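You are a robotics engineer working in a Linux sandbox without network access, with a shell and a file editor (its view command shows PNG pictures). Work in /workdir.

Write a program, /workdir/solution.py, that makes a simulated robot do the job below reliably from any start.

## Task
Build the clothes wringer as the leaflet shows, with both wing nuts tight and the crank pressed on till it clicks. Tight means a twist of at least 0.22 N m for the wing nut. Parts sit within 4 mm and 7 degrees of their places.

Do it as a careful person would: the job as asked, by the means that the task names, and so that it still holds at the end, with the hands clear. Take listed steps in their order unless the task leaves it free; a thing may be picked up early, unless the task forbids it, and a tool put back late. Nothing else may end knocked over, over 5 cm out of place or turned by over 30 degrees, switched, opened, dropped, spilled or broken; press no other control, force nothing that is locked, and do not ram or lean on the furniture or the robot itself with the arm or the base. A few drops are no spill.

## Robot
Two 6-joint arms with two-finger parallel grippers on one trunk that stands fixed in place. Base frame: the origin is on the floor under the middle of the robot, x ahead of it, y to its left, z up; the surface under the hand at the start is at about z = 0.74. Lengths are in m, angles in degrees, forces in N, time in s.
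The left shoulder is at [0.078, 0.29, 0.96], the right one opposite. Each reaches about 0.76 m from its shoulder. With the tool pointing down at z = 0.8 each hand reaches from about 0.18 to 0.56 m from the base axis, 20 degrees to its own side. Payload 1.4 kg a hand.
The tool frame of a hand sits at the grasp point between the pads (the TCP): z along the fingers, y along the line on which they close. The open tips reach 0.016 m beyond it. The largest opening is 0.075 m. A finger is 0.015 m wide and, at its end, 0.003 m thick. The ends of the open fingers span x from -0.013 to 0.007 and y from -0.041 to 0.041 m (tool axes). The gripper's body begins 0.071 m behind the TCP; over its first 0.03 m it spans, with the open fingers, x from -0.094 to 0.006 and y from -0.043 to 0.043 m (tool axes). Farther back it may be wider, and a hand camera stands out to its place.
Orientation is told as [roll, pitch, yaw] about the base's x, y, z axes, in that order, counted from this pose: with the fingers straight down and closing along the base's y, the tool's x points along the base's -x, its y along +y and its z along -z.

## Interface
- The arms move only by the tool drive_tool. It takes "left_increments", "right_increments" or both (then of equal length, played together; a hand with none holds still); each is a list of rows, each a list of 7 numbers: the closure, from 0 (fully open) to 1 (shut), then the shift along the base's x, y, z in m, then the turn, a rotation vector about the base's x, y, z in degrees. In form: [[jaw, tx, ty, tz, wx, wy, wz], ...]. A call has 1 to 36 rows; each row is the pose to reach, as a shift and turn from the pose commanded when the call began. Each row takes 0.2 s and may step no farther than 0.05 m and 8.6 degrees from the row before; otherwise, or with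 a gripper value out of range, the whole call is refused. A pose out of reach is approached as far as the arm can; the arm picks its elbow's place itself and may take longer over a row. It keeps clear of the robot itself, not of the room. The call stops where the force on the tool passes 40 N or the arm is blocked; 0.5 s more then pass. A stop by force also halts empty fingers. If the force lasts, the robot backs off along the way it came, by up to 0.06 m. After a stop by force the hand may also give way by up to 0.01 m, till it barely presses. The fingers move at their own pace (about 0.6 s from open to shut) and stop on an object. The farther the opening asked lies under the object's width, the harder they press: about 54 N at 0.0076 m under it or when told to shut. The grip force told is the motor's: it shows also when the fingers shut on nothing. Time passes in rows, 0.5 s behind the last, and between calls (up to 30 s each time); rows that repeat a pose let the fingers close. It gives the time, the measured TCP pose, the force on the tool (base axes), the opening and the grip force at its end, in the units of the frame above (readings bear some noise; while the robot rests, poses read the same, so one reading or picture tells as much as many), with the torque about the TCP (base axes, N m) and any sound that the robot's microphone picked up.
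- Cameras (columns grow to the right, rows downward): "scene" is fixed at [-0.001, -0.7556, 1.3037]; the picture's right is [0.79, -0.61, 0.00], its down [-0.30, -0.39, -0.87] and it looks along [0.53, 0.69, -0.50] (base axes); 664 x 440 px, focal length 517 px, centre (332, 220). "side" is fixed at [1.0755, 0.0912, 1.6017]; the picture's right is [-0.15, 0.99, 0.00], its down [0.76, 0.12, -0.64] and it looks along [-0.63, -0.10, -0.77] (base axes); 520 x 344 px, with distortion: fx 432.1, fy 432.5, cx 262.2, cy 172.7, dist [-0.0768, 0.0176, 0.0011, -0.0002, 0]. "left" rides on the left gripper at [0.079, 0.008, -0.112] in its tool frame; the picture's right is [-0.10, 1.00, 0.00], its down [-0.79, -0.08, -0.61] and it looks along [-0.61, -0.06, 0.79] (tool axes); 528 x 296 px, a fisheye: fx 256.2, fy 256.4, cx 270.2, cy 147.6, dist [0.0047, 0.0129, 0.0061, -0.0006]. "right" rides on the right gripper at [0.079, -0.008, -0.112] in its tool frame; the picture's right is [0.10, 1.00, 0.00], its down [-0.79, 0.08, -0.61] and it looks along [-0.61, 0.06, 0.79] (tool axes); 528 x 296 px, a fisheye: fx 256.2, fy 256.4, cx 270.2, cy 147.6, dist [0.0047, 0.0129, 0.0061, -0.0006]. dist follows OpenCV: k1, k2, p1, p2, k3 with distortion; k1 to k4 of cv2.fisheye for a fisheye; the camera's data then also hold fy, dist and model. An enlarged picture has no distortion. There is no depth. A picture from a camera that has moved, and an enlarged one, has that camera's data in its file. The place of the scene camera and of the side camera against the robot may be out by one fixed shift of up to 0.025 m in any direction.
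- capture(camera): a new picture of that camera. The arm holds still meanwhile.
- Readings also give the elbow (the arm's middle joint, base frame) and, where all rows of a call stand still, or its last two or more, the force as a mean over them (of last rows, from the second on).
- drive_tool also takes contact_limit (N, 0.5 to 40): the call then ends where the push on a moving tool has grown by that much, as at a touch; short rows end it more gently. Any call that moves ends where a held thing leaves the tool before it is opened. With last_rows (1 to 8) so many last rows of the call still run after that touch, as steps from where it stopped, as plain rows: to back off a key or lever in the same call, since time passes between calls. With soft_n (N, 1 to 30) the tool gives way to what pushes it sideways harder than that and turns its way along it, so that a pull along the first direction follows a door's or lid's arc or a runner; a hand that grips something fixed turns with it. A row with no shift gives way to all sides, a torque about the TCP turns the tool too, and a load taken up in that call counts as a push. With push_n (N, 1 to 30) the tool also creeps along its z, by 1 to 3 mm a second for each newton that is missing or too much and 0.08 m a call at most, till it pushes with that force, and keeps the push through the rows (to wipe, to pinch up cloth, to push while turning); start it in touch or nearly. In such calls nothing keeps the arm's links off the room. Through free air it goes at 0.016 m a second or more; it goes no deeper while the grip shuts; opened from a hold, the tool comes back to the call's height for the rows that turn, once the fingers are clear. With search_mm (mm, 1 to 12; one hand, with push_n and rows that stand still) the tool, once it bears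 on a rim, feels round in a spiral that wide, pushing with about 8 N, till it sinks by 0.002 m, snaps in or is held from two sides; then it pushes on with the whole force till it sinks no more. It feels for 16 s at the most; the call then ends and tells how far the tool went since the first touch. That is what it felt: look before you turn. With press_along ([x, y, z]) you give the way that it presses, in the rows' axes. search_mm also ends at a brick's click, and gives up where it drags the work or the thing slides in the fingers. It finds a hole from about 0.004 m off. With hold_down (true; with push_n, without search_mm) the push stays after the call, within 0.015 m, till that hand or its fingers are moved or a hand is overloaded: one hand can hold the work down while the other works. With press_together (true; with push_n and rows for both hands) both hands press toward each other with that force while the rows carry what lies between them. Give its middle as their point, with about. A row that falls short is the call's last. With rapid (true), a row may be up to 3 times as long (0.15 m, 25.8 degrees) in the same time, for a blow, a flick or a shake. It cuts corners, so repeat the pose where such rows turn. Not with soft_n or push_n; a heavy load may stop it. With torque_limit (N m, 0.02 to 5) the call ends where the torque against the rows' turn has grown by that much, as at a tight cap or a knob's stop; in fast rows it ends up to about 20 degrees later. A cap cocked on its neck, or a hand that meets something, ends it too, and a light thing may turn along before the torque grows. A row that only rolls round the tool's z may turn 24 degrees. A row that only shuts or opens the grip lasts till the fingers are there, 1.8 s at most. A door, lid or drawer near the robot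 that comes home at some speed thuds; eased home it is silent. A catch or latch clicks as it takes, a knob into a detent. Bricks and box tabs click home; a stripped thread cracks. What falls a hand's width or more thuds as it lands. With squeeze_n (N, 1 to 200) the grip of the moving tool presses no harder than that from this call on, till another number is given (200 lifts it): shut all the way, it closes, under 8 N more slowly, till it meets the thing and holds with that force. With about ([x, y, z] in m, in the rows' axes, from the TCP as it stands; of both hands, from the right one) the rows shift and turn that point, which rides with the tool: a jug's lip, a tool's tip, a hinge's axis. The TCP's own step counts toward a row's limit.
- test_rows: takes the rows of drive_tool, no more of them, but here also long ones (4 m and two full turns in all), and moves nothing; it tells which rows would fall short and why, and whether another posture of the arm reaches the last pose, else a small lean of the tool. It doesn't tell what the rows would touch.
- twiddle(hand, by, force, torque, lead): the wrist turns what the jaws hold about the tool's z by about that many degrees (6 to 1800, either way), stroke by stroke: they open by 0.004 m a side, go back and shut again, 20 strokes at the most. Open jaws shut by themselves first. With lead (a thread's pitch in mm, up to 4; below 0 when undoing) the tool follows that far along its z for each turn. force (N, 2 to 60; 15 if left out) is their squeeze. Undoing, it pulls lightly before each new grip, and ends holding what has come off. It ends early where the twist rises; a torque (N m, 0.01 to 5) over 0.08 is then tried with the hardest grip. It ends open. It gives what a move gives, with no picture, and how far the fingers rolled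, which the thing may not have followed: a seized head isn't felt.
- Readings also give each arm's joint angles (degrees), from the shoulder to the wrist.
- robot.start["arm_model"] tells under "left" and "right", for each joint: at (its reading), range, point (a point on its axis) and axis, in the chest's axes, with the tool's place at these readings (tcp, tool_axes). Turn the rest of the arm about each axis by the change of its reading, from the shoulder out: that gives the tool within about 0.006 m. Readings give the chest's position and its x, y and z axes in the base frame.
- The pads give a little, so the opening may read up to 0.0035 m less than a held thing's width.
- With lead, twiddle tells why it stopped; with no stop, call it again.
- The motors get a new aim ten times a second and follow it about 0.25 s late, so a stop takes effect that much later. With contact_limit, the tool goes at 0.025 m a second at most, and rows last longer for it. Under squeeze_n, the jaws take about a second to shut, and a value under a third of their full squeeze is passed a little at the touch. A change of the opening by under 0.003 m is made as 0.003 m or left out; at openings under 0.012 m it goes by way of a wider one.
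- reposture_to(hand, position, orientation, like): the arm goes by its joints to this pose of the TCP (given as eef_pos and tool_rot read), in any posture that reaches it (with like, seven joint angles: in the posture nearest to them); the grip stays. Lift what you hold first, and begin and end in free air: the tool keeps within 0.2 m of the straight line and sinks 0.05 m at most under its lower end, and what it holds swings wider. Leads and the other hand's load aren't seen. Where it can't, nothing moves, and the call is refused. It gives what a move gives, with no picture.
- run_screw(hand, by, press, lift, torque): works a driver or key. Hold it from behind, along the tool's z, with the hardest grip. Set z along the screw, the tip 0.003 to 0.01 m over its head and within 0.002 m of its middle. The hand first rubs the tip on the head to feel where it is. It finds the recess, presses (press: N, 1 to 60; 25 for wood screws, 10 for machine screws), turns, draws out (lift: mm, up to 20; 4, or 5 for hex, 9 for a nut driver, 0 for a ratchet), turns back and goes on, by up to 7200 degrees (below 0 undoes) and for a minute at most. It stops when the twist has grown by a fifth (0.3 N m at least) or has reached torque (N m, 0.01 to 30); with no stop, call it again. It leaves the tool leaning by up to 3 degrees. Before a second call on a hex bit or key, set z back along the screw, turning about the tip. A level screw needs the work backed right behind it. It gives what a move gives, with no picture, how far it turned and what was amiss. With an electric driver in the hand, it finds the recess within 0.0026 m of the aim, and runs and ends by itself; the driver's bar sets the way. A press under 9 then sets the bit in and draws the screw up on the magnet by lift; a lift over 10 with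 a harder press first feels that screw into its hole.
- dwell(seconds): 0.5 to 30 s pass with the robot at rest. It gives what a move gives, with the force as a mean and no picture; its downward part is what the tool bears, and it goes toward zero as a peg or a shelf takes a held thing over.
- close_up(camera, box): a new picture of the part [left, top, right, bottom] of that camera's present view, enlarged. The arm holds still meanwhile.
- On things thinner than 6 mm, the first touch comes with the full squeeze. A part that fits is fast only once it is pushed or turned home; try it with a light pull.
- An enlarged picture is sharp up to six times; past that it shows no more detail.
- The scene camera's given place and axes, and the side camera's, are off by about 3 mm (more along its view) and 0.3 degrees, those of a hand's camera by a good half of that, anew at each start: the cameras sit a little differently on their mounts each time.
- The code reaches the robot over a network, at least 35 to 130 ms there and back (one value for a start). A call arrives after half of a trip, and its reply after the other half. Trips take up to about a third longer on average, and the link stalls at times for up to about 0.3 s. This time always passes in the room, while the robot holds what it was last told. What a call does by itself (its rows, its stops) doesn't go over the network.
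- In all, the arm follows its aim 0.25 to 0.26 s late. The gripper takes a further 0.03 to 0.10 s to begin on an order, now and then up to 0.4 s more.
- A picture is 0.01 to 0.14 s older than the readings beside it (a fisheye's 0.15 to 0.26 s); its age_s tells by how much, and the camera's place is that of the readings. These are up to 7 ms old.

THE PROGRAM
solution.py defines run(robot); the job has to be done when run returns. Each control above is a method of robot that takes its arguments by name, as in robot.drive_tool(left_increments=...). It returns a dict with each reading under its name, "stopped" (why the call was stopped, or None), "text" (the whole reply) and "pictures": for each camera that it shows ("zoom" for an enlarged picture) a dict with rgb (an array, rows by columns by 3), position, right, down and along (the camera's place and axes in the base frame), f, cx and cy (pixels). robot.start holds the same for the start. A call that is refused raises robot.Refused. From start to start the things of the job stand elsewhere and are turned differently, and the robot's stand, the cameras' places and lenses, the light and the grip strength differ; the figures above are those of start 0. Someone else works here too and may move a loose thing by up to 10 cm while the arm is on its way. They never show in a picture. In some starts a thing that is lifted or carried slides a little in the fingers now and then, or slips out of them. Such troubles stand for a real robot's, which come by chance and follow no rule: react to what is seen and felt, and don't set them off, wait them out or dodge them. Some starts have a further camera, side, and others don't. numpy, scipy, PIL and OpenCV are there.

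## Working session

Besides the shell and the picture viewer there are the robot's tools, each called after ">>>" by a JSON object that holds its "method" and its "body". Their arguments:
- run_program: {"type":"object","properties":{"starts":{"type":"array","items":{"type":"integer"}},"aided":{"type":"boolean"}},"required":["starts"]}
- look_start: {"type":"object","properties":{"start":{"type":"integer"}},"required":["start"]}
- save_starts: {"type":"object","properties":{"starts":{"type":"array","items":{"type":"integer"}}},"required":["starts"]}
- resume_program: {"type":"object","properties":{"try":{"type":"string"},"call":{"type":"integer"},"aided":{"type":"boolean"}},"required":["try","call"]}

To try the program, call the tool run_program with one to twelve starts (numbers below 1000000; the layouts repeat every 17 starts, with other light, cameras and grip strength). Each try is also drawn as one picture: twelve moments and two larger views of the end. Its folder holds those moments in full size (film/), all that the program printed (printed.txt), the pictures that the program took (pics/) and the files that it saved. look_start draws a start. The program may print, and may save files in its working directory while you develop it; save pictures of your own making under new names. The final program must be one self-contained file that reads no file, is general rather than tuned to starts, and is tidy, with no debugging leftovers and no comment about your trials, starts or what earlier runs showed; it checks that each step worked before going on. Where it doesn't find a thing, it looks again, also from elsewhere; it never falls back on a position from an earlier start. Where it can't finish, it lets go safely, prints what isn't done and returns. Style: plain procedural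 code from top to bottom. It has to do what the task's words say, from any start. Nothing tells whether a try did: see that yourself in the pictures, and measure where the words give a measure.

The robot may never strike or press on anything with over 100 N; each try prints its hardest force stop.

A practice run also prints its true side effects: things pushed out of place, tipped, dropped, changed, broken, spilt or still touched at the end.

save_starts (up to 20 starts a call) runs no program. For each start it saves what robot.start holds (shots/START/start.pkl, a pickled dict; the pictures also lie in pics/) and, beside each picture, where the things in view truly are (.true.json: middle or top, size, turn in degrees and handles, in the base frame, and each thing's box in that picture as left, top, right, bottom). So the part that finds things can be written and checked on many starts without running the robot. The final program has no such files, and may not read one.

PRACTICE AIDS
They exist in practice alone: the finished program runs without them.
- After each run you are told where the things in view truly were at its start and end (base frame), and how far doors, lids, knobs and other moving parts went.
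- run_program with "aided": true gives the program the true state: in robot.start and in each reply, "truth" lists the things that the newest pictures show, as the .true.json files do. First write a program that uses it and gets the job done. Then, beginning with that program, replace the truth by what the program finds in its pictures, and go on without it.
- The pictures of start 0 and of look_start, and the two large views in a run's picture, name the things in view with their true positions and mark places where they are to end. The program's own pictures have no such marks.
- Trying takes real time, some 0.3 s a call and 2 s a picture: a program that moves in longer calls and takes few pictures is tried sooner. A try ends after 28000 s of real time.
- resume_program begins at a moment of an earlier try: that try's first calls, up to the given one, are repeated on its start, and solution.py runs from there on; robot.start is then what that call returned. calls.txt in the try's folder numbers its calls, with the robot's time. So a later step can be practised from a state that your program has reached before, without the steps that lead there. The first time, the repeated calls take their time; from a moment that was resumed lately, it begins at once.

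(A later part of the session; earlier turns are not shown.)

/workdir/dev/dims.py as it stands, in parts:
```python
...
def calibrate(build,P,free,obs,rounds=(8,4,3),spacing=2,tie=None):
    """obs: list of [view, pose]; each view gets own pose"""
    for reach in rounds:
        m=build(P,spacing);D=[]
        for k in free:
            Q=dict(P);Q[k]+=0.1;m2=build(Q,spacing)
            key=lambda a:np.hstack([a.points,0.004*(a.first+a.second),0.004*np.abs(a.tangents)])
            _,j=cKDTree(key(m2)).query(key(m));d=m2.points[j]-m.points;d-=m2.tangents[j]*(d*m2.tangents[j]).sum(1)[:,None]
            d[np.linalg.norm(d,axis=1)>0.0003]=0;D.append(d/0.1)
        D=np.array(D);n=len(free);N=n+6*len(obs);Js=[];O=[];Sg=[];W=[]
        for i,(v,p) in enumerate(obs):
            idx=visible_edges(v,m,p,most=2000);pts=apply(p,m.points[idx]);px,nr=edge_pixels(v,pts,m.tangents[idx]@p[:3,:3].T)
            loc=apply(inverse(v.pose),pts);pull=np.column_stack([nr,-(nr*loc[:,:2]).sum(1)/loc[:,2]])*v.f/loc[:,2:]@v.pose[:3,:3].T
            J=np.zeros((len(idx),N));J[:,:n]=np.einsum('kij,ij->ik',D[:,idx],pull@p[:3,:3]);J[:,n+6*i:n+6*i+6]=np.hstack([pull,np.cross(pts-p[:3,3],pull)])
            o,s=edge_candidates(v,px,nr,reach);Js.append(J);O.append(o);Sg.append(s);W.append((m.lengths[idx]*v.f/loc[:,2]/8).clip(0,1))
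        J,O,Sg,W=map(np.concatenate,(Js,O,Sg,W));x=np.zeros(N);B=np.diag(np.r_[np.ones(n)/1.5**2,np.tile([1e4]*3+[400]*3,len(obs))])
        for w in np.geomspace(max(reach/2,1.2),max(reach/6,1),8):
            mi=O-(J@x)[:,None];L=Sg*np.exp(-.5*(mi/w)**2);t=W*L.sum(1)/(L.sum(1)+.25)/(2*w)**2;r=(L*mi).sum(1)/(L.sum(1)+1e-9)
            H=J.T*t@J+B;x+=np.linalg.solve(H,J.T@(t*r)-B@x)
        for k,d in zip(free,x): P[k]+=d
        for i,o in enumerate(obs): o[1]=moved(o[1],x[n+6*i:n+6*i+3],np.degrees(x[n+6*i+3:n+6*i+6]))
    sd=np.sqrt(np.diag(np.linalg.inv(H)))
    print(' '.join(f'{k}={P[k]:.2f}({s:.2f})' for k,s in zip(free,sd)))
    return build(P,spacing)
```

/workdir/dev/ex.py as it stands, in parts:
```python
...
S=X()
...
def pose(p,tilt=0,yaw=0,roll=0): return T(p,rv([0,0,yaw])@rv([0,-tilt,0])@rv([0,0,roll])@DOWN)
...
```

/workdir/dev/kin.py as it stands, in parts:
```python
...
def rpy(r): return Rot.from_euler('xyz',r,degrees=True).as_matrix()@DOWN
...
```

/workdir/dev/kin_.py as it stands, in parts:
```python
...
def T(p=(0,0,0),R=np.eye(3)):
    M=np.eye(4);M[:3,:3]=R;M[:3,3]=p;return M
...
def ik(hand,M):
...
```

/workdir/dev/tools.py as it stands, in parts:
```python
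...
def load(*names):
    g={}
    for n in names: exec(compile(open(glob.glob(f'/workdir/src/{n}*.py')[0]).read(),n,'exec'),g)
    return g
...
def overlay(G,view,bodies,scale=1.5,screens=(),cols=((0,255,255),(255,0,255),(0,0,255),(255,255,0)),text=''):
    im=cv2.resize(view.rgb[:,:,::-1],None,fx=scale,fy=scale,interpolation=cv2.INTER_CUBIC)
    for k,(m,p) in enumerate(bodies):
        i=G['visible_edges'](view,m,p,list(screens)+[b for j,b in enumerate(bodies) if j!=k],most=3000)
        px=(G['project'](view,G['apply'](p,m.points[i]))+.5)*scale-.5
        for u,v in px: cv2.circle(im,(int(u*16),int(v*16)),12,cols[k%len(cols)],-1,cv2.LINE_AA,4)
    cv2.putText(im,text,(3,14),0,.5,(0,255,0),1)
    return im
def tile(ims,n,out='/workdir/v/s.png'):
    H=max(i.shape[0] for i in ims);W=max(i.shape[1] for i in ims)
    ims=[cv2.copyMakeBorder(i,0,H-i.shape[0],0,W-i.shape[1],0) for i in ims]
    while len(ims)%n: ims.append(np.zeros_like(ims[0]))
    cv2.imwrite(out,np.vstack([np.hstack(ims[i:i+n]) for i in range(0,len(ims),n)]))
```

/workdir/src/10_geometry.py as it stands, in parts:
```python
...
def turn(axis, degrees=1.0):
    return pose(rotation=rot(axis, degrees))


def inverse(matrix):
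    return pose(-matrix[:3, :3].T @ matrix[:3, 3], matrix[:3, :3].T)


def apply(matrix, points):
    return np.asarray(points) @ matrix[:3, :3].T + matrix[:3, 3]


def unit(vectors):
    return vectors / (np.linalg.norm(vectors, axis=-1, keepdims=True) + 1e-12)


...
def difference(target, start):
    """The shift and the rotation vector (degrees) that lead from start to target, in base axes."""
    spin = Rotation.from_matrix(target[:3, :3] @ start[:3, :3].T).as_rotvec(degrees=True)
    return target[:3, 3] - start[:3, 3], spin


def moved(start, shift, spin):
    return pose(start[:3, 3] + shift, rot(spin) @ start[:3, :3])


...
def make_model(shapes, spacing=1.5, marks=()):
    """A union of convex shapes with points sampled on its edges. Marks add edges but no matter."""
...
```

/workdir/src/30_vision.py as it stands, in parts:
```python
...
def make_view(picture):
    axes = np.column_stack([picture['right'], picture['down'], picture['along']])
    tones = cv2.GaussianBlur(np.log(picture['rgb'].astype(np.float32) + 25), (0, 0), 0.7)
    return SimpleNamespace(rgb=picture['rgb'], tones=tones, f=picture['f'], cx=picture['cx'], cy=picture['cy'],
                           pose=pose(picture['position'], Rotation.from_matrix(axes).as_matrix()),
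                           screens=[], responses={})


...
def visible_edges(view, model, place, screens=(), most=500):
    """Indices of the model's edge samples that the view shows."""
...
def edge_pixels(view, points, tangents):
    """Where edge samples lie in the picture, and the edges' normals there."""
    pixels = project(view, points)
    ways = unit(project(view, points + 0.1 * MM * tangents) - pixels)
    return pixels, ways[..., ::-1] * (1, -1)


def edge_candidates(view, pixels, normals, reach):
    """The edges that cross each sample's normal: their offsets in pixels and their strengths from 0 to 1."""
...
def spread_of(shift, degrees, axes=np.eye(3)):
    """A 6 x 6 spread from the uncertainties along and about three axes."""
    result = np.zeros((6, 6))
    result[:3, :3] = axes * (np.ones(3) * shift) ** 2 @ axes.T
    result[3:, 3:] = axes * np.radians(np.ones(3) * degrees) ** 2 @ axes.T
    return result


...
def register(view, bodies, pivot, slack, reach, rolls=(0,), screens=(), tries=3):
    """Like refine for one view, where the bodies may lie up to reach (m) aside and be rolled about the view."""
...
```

```bash
cd /workdir/dev; cat > arm_fit.py <<'EOF'
from tools import *
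G=load('10');globals().update(G)
np.set_printoptions(suppress=True,linewidth=200,precision=2)
out=pickle.load(open('armerr.pkl','rb'))
am=pickle.load(open('/workdir/shots/0/start.pkl','rb'))['arm_model']
def frames(h,q):
    a=am[h];M=pose((0,0,.96));Fs=[M];ax=[];pt=[]
    for k,j in enumerate((0,1,3,4,5,6)):
        p=np.array(a['point'][j]);w=unit(np.array(a['axis'][j]));ax.append(M[:3,:3]@w);pt.append(apply(M,p))
        M=M@pose(p)@turn(w,q[k]-a['at'][j])@pose(-p);Fs.append(M)
    return Fs,np.array(ax),np.array(pt),M@pose(a['tcp'],np.array(a['tool_axes']).T)
def tw(w,p,at): return np.r_[np.cross(w,at-p),w]
def feats(h,d,kinds):
    Fs,ax,pt,tool=frames(h,d['q']);at=tool[:3,3];C=[];P=[];from kin import ik
    com=[(pt[1]+pt[2])/2,(pt[2]+pt[3])/2,pt[5]];ms=[1.4,1.0,1.2]
    tau=[sum(m*np.cross(c-pt[j],-9.8*Z)@ax[j] for k,(m,c) in enumerate(zip(ms,com)) if k+1>=min(j,3)) for j in range(6)]
    dq=ik(h,d['cmd'])-d['q']
    for j in range(6):
        t=tw(ax[j],pt[j],at)
        if 'off' in kinds: C.append(t);P.append(np.radians(2))
        if 'sag' in kinds: C.append(t*tau[j]);P.append(np.radians(.2 if j<3 else .5))
        if 'gs' in kinds: C.append(t*np.tanh(tau[j]/.1));P.append(np.radians(.3))
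        if 'back' in kinds: C.append(t*np.clip(dq[j]/.3,-1,1));P.append(np.radians(.3))
    for k in range(7):
        if f'L{k}' in kinds:
            p=at if k>=5 else pt[k]
            for e in Fs[k][:3,:3].T: C+=[np.r_[e,0,0,0],tw(e,p,at)];P+=[.003,np.radians(2 if k>=4 else .5)]
    return np.array(C).T,np.array(P)
def meas(d):
    E=d['true']@inverse(d['read']);s,r=difference(E@d['tool'],d['tool']);at=d['tool'][:3,3]
    return np.r_[s,np.radians(r)]
for kinds in(['off'],['off','L6'],['L5'],['L5','L6'],['L4','L6'],['off','L5','L6'],['off','L0','L5','L6'],['off','L5','L6','sag'],['off','L5','L6','sag','gs'],['off','L5','L6','sag','back'],['off','sag']+[f'L{k}' for k in range(7)],['off','sag','back','gs']+[f'L{k}' for k in range(7)]):
    res=[]
    for st in out:
        for h in out[st]:
            D=[d for d in out[st][h] if d['score']>.62];A=[feats(h,d,kinds) for d in D];y=[meas(d) for d in D];W=np.diag(1/np.r_[[.001]*3,[.003]*3]**2);R=[]
            for i in range(len(D)):
                H=np.diag(1/A[0][1]**2)+sum(a[0].T@W@a[0] for k,a in enumerate(A) if k!=i);x=np.linalg.solve(H,sum(a[0].T@W@b for k,(a,b) in enumerate(zip(A,y)) if k!=i));R.append(y[i]-A[i][0]@x)
            R=np.array(R);res.append([np.sqrt((R[:,:3]**2).sum(1).mean())*1e3,np.degrees(np.sqrt((R[:,3:]**2).sum(1).mean()))])
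    print(kinds,np.array(res).ravel())
for st in out:
    for h in out[st]:
        y=np.array([meas(d) for d in out[st][h] if d['score']>.62]);print(st,h,len(y),'mean',y.mean(0)*np.r_[[1e3]*3,[57.3]*3],'sd',y.std(0)*np.r_[[1e3]*3,[57.3]*3])
EOF
python3 arm_fit.py
```

```text
['off'] [4.26 0.53 4.56 0.47 4.02 0.52 5.06 0.35]
['off', 'L6'] [3.42 0.45 3.31 0.37 4.11 0.52 3.42 0.29]
['L5'] [3.53 0.61 3.76 0.33 3.99 0.92 3.22 0.47]
['L5', 'L6'] [3.3  0.63 2.99 0.29 3.37 0.92 2.98 0.47]
['L4', 'L6'] [3.73 0.48 3.47 0.25 3.65 0.47 3.14 0.26]
['off', 'L5', 'L6'] [2.85 0.41 2.62 0.23 2.95 0.48 2.82 0.26]
['off', 'L0', 'L5', 'L6'] [2.29 0.36 1.7  0.21 2.36 0.36 1.75 0.25]
['off', 'L5', 'L6', 'sag'] [2.79 0.39 2.51 0.23 2.8  0.45 2.68 0.27]
['off', 'L5', 'L6', 'sag', 'gs'] [2.82 0.37 2.51 0.23 2.8  0.46 2.67 0.27]
['off', 'L5', 'L6', 'sag', 'back'] [2.88 0.4  2.46 0.23 2.63 0.46 2.67 0.26]
['off', 'sag', 'L0', 'L1', 'L2', 'L3', 'L4', 'L5', 'L6'] [2.15 0.33 1.52 0.21 2.28 0.38 1.66 0.24]
['off', 'sag', 'back', 'gs', 'L0', 'L1', 'L2', 'L3', 'L4', 'L5', 'L6'] [2.13 0.31 1.35 0.2  2.12 0.39 1.5  0.21]
0 left 19 mean [-0.17 -0.5   0.83  2.84 -0.82  0.43] sd [1.88 1.51 2.29 0.33 0.75 0.56]
0 right 22 mean [-3.25  1.56 -0.62 -2.41 -1.58  0.89] sd [1.51 2.3  1.29 0.27 0.28 0.56]
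6 left 20 mean [-0.04  3.55 -2.35  3.43 -0.36 -0.95] sd [2.   1.25 2.94 0.59 0.64 0.48]
6 right 22 mean [-4.51 -0.14  2.1  -0.41 -1.11  0.44] sd [1.48 2.25 1.26 0.4  0.2  0.17]
```

```bash
cd /workdir/dev
cat > fing.py <<'EOF'
from tools import *
G=load('10','20','30');globals().update(G)
from kin import rpy
def finger_shapes(P,w):
    p=SimpleNamespace(**P);S=[]
    for s in(1,-1):
        sec=[(p.zt,p.a0,p.b0,p.t0,p.t0),(p.z1,p.a1,p.b1,p.t1,p.t1*.6),(p.z2,p.a2,p.b2,p.t2,p.t2*.5),(-p.zb,p.a3,p.b3,p.t3,p.t3*.5)]
        for A,B in zip(sec,sec[1:]):
            S.append(np.array([q for z,a,b,t,t2 in(A,B) for q in[(a,s*w/2,z),(b,s*w/2,z),(a,s*(w/2+t),z),(b,s*(w/2+t2),z)]]))
    return S
P=dict(zt=16,a0=3,b0=-3,t0=2.5,z1=-10,a1=7,b1=-16,t1=6,z2=-40,a2=10,b2=-42,t2=12,zb=68,a3=12,b3=-90,t3=18)
if __name__=='__main__':
    L=pickle.load(open('/workdir/runs/005_start0/log.pkl','rb'));ims=[];E=pickle.load(open('armerr.pkl','rb'))
    for e in L:
        if e['call']=='drive_tool': last=e
        if e.get('tag')=='finger' and e['args']['camera']=='right' or e.get('tag')=='other':
            v=make_view(e['cams']['zoom']);M=pose(last['right_eef_pos'],rpy(last['right_tool_rot']));w=last['right_gripper_width']
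            ims.append(overlay(G,v,[(make_model(finger_shapes(P,w*1e3),3),M)],1,text=str(w)))
    print(len(ims));tile([ims[0],ims[2],ims[4]]+ims[6:],3)
EOF
python3 fing.py
```

```text
8
```

View /workdir/v/s.png

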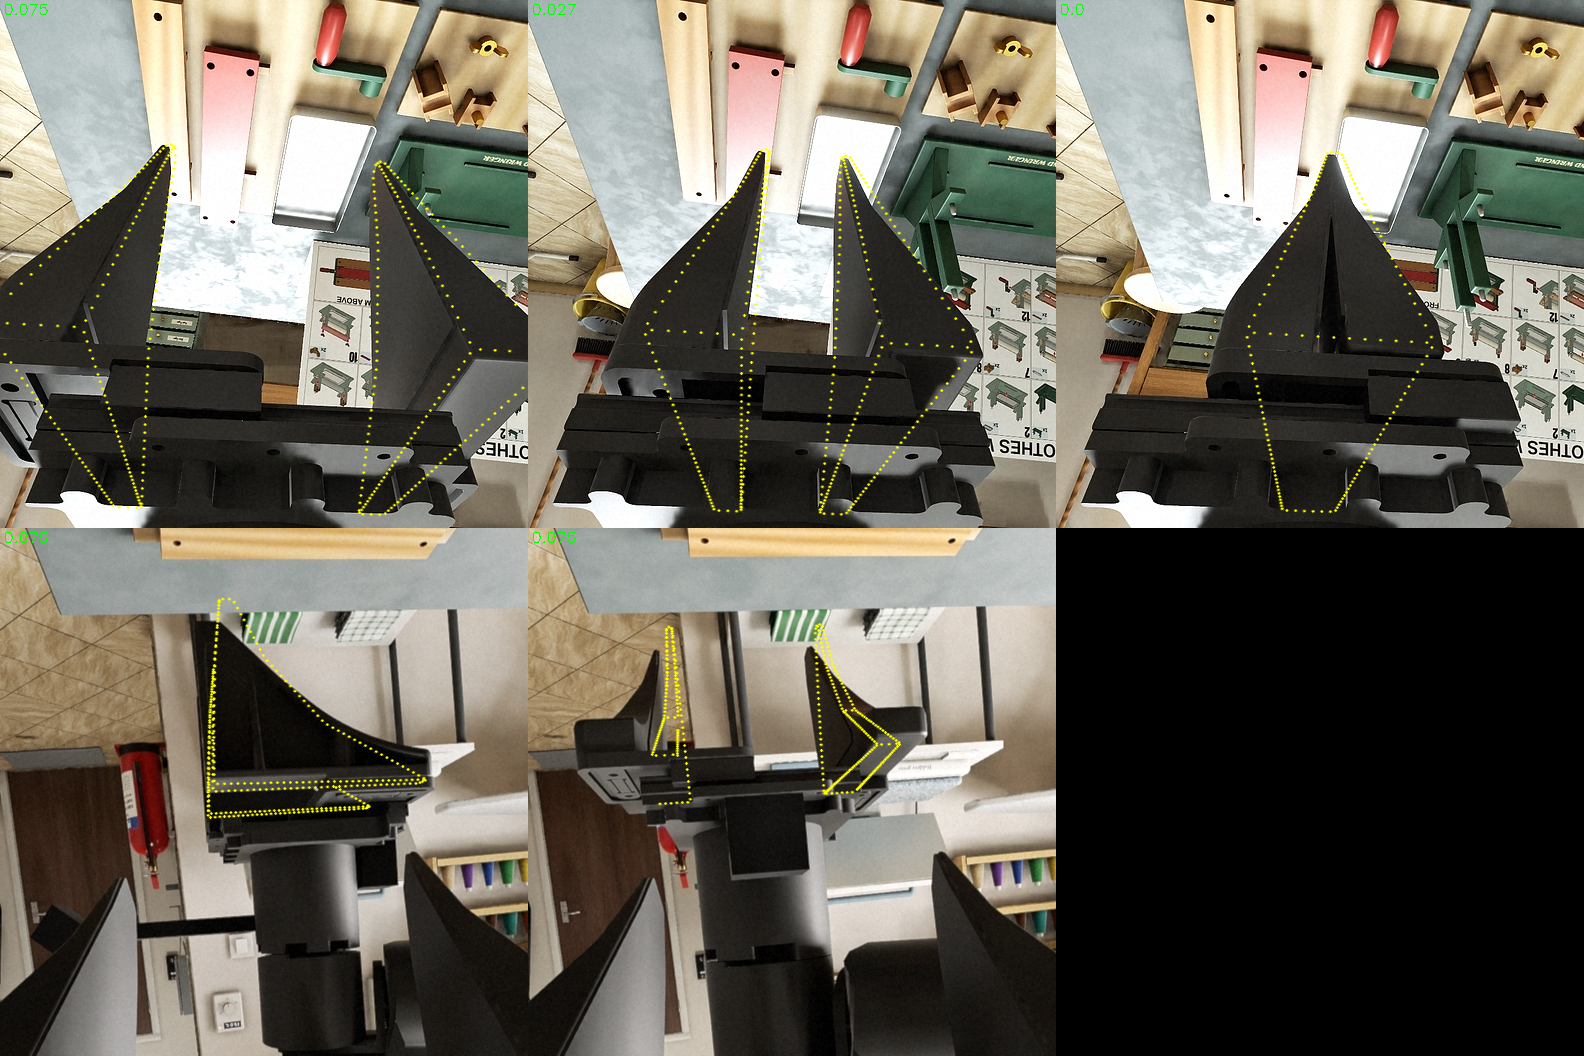

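```bash
cd /workdir/dev; cat > dims2.py <<'EOF'
from dims import *
def calibrate2(build,P,free,obs,prior,rounds=(8,4,3),spacing=2,sd0=1.5,quiet=False):
    """build(P,sp)->list of models; obs: (view, [(model idx, pose)], group, pivot); prior[group]=(shift sd, deg sd); returns corrections per group"""
    groups=list(prior);X_={g:np.zeros(6) for g in groups};P0=dict(P)
    def cor(g,piv): return moved(pose(piv),X_[g][:3],np.degrees(X_[g][3:]))@pose(-piv)
    key=lambda a:np.hstack([a.points,0.004*(a.first+a.second),0.004*np.abs(a.tangents)])
    for reach in rounds:
        ms=build(P,spacing);D=[[] for m in ms]
        for k in free:
            Q=dict(P);Q[k]+=0.1
            for i,(m,m2) in enumerate(zip(ms,build(Q,spacing))):
                _,j=cKDTree(key(m2)).query(key(m));d=m2.points[j]-m.points;d-=m2.tangents[j]*(d*m2.tangents[j]).sum(1)[:,None]
                d[np.linalg.norm(d,axis=1)>0.0003]=0;D[i].append(d/0.1)
        D=[np.array(d) for d in D];n=len(free);N=n+6*len(groups);Js=[];O=[];Sg=[];W=[]
        for v,bodies,g,piv in obs:
            i=groups.index(g);B=[(ms[k],cor(g,piv)@p) for k,p in bodies]
            for b,((k,_),(m,p)) in enumerate(zip(bodies,B)):
                idx=visible_edges(v,m,p,B[:b]+B[b+1:],most=2000)
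                if len(idx)<3: continue
                pts=apply(p,m.points[idx]);px,nr=edge_pixels(v,pts,m.tangents[idx]@p[:3,:3].T)
                loc=apply(inverse(v.pose),pts);pull=np.column_stack([nr,-(nr*loc[:,:2]).sum(1)/loc[:,2]])*v.f/loc[:,2:]@v.pose[:3,:3].T
                J=np.zeros((len(idx),N));J[:,:n]=np.einsum('kij,ij->ik',D[k][:,idx],pull@p[:3,:3]);J[:,n+6*i:n+6*i+6]=np.hstack([pull,np.cross(pts-piv,pull)])
                o,s=edge_candidates(v,px,nr,reach);Js.append(J);O.append(o);Sg.append(s);W.append((m.lengths[idx]*v.f/loc[:,2]/8).clip(0,1))
        J,O,Sg,W=map(np.concatenate,(Js,O,Sg,W));x=np.zeros(N);B=np.diag(np.concatenate([np.ones(n)/sd0**2]+[[prior[g][0]**-2]*3+[np.radians(prior[g][1])**-2]*3 for g in groups]))
        x0=np.concatenate([[P[k]-P0[k] for k in free]]+[X_[g] for g in groups])
        for w in np.geomspace(max(reach/2,1.2),max(reach/6,1),8):
            mi=O-(J@x)[:,None];L=Sg*np.exp(-.5*(mi/w)**2);t=W*L.sum(1)/(L.sum(1)+.25)/(2*w)**2;r=(L*mi).sum(1)/(L.sum(1)+1e-9)
            H=J.T*t@J+B;x+=np.linalg.solve(H,J.T@(t*r)-B@(x+x0))
        for k,d in zip(free,x): P[k]+=d
        for i,g in enumerate(groups): X_[g]+=x[n+6*i:n+6*i+6]
    print(' '.join(f'{k}={P[k]:.1f}' for k in free))
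    if not quiet: print({g:(X_[g]*np.r_[[1e3]*3,[57.3]*3]).round(1).tolist() for g in groups})
    ms=build(P,spacing);return [(v,[(ms[k],cor(g,piv)@p) for k,p in bodies]) for v,bodies,g,piv in obs]
EOF
cat > fing2.py <<'EOF'
from dims2 import *
from kin import rpy
ZS=(16,4,-10,-25,-40,-52,-62)
def build(P,sp):
    out=[]
    for s in(1,-1):
        sec=[(z,P['a']+P['da']*(16-z)/80,P[f'b{i}'],P['g']*max(0,P['gz']-z)/60,P[f't{i}']) for i,z in enumerate(ZS)]
        S=[np.array([q for z,a,b,g,t in(A,B) for q in[(a,s*g,z),(b,s*g,z),(a,s*t,z),(b,s*(g+.4*(t-g)),z)]]) for A,B in zip(sec,sec[1:])]
        out.append(make_model(S,sp))
    return out
P=dict(a=3,da=6,g=2,gz=0)
for i,(b,t) in enumerate(zip((-4,-11,-20,-32,-46,-65,-90),(2,3.5,6,9.5,14,18,21))): P[f'b{i}']=b;P[f't{i}']=t
obs=[];prior={}
for st in(0,6):
    L=pickle.load(open(f'/workdir/runs/005_start{st}/log.pkl','rb'))
    for e in L:
        if e['call']=='drive_tool': last=e
        if e.get('tag') in('finger','other'):
            h=e['args']['camera'] if e['tag']=='finger' else 'right'
            v=make_view(e['cams']['zoom']);M=pose(last[h+'_eef_pos'],rpy(last[h+'_tool_rot']));w=last[h+'_gripper_width'];v.pose=inverse(M)@v.pose
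            B=[(0,pose((0,w/2,0))),(1,pose((0,-w/2,0)))]
            if e['tag']=='finger': g=f'{st}{h}';prior[g]=(.0012,.15)
            else:
                g=e['n']+1000*st;prior[g]=(.006,1);ms=build(P,2);f=register(v,[(ms[k],p) for k,p in B],np.array((0,0,-.02)),spread_of(.004,1),.03,rolls=(-6,-3,0,3,6));v.pose=inverse(f.motion)@v.pose
            obs.append((v,B,g,np.zeros(3)))
R=calibrate2(build,P,list(P),obs,prior,rounds=(16,12,8,6,4,3,3),sd0=3)
oth=[i for i,o in enumerate(obs) if not isinstance(o[2],str)]
tile([overlay(G,*R[i],.85) for i in[0,2,10]+oth[:3]],3)
EOF
python3 fing2.py
```

```text
a=6.5 da=2.2 g=3.1 gz=2.0 b0=-0.3 t0=1.9 b1=-10.6 t1=4.3 b2=-23.7 t2=6.3 b3=-37.0 t3=11.1 b4=-48.2 t4=17.2 b5=-69.1 t5=22.1 b6=-93.7 t6=22.5
{'0left': [2.2, 0.2, 1.0, 0.2, 0.1, 0.2], '0right': [-3.3, -1.2, 2.1, 0.1, 0.2, -0.0], 29: [-2.7, 3.8, 1.4, 0.3, -1.9, 0.0], 32: [7.3, -1.6, 2.7, 0.3, -0.8, -0.1], '6left': [0.5, 0.6, -1.2, 0.1, 0.0, 0.1], '6right': [-1.4, 0.1, 3.3, -0.2, 0.2, -0.1], 6029: [-0.2, -7.3, 1.1, -0.1, -0.5, -1.6], 6032: [2.3, -0.7, 0.8, -1.0, -0.1, -0.7]}
```

View /workdir/v/s.png

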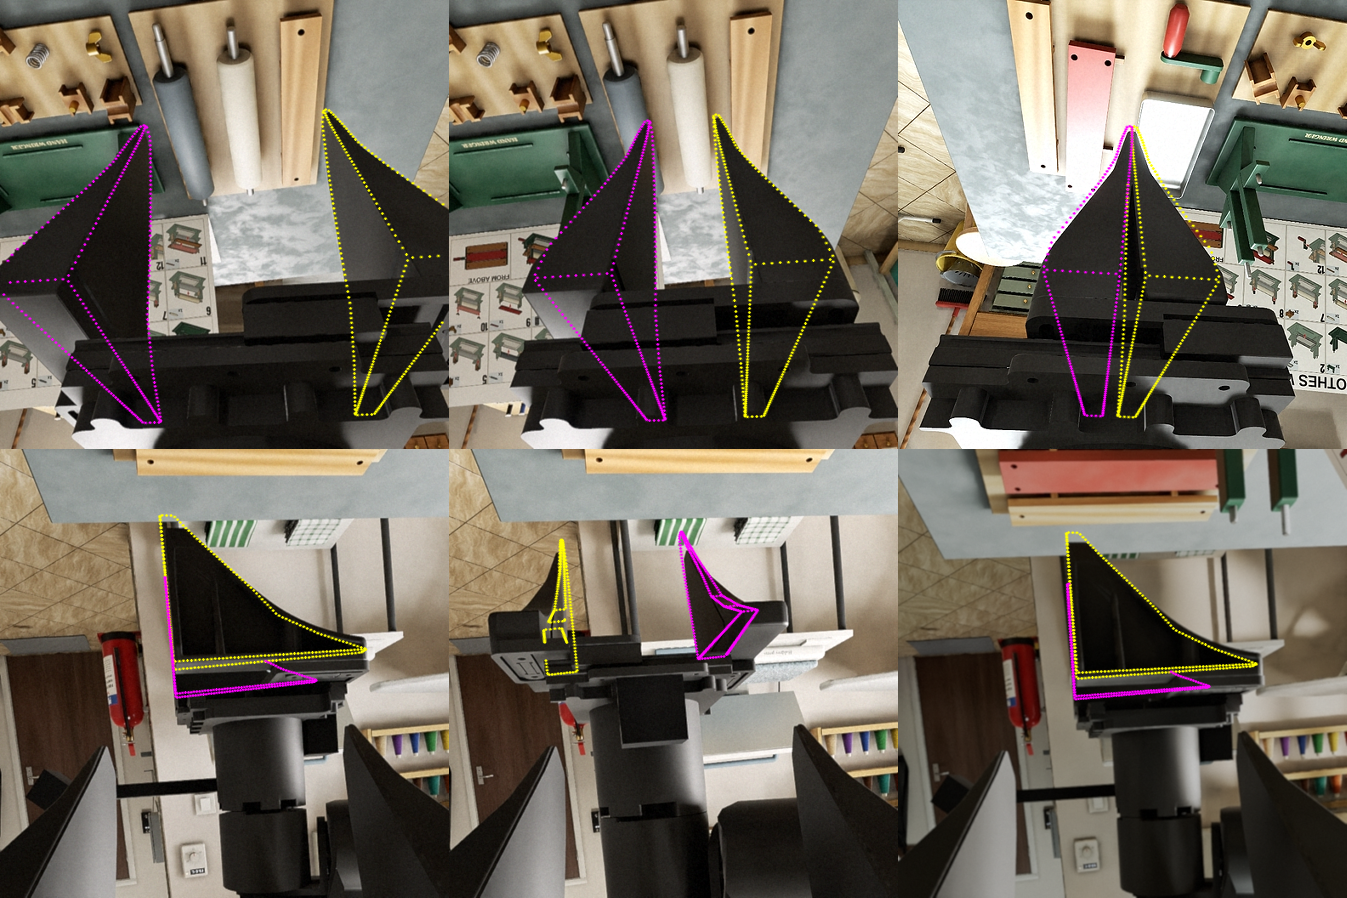

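```bash
cd /workdir && ls -la . src dev runs && wc -l src/*.py dev/*.py
```

```text
.:
total 48
drwxr-xr-x  9 agent agent 4096 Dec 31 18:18 .
drwxr-xr-x 22 root  root  4096 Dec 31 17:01 ..
drwxr-xr-x  2 agent agent 4096 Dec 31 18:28 dev
drwxr-xr-x  2 agent agent 4096 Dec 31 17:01 pics
drwxr-xr-x  7 agent agent 4096 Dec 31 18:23 runs
drwxr-xr-x 19 agent agent 4096 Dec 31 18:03 shots
-rw-r--r--  1 agent agent 6189 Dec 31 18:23 solution.py
drwxr-xr-x  2 agent agent 4096 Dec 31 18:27 src
drwxr-xr-x  3 agent agent 4096 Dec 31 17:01 start0
drwxr-xr-x  2 agent agent 4096 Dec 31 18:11 v

dev:
total 180
drwxr-xr-x 2 agent agent  4096 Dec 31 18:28 .
drwxr-xr-x 9 agent agent  4096 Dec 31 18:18 ..
-rw-r--r-- 1 agent agent  1484 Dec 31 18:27 arm_err.py
-rw-r--r-- 1 agent agent  2800 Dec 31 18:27 arm_fit.py
-rw-r--r-- 1 agent agent 98193 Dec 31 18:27 armerr.pkl
-rw-r--r-- 1 agent agent  2637 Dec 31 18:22 cal_big.py
-rw-r--r-- 1 agent agent  1898 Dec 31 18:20 cal_frame.py
-rw-r--r-- 1 agent agent  2763 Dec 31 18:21 cal_small.py
-rw-r--r-- 1 agent agent  1966 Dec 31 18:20 dims.py
-rw-r--r-- 1 agent agent  2654 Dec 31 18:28 dims2.py
-rw-r--r-- 1 agent agent   983 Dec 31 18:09 e1.py
-rw-r--r-- 1 agent agent  2007 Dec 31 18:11 e2.py
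-rw-r--r-- 1 agent agent  1809 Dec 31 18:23 e3.py
-rw-r--r-- 1 agent agent  3064 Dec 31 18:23 ex.py
-rw-r--r-- 1 agent agent  1146 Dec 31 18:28 fing.py
-rw-r--r-- 1 agent agent  1558 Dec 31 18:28 fing2.py
-rw-r--r-- 1 agent agent   824 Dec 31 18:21 frameP.pkl
-rw-r--r-- 1 agent agent  2008 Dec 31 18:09 kin.py
-rw-r--r-- 1 agent agent  1316 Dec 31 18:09 kin_.py
-rw-r--r-- 1 agent agent  1188 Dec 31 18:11 sheet.py
-rw-r--r-- 1 agent agent  1263 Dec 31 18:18 tools.py
-rw-r--r-- 1 agent agent  1100 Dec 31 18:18 tri.py

runs:
total 28
drwxr-xr-x 7 agent agent 4096 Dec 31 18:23 .
drwxr-xr-x 9 agent agent 4096 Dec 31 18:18 ..
drwxr-xr-x 4 agent agent 4096 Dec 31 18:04 002_start0
drwxr-xr-x 4 agent agent 4096 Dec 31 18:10 003_start0
drwxr-xr-x 4 agent agent 4096 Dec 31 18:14 004_start0
drwxr-xr-x 4 agent agent 4096 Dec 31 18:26 005_start0
drwxr-xr-x 4 agent agent 4096 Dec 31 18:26 005_start6

src:
total 36
drwxr-xr-x 2 agent agent  4096 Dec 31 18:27 .
drwxr-xr-x 9 agent agent  4096 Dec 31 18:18 ..
-rw-r--r-- 1 agent agent  6036 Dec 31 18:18 10_geometry.py
-rw-r--r-- 1 agent agent  4613 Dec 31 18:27 20_models.py
-rw-r--r-- 1 agent agent 10166 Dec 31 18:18 30_vision.py
  144 src/10_geometry.py
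   91 src/20_models.py
  184 src/30_vision.py
   21 dev/arm_err.py
   43 dev/arm_fit.py
   37 dev/cal_big.py
   23 dev/cal_frame.py
   43 dev/cal_small.py
   27 dev/dims.py
   33 dev/dims2.py
   16 dev/e1.py
   33 dev/e2.py
   28 dev/e3.py
   53 dev/ex.py
   19 dev/fing.py
   28 dev/fing2.py
   39 dev/kin.py
   29 dev/kin_.py
   23 dev/sheet.py
   22 dev/tools.py
   17 dev/tri.py
  953 total
```

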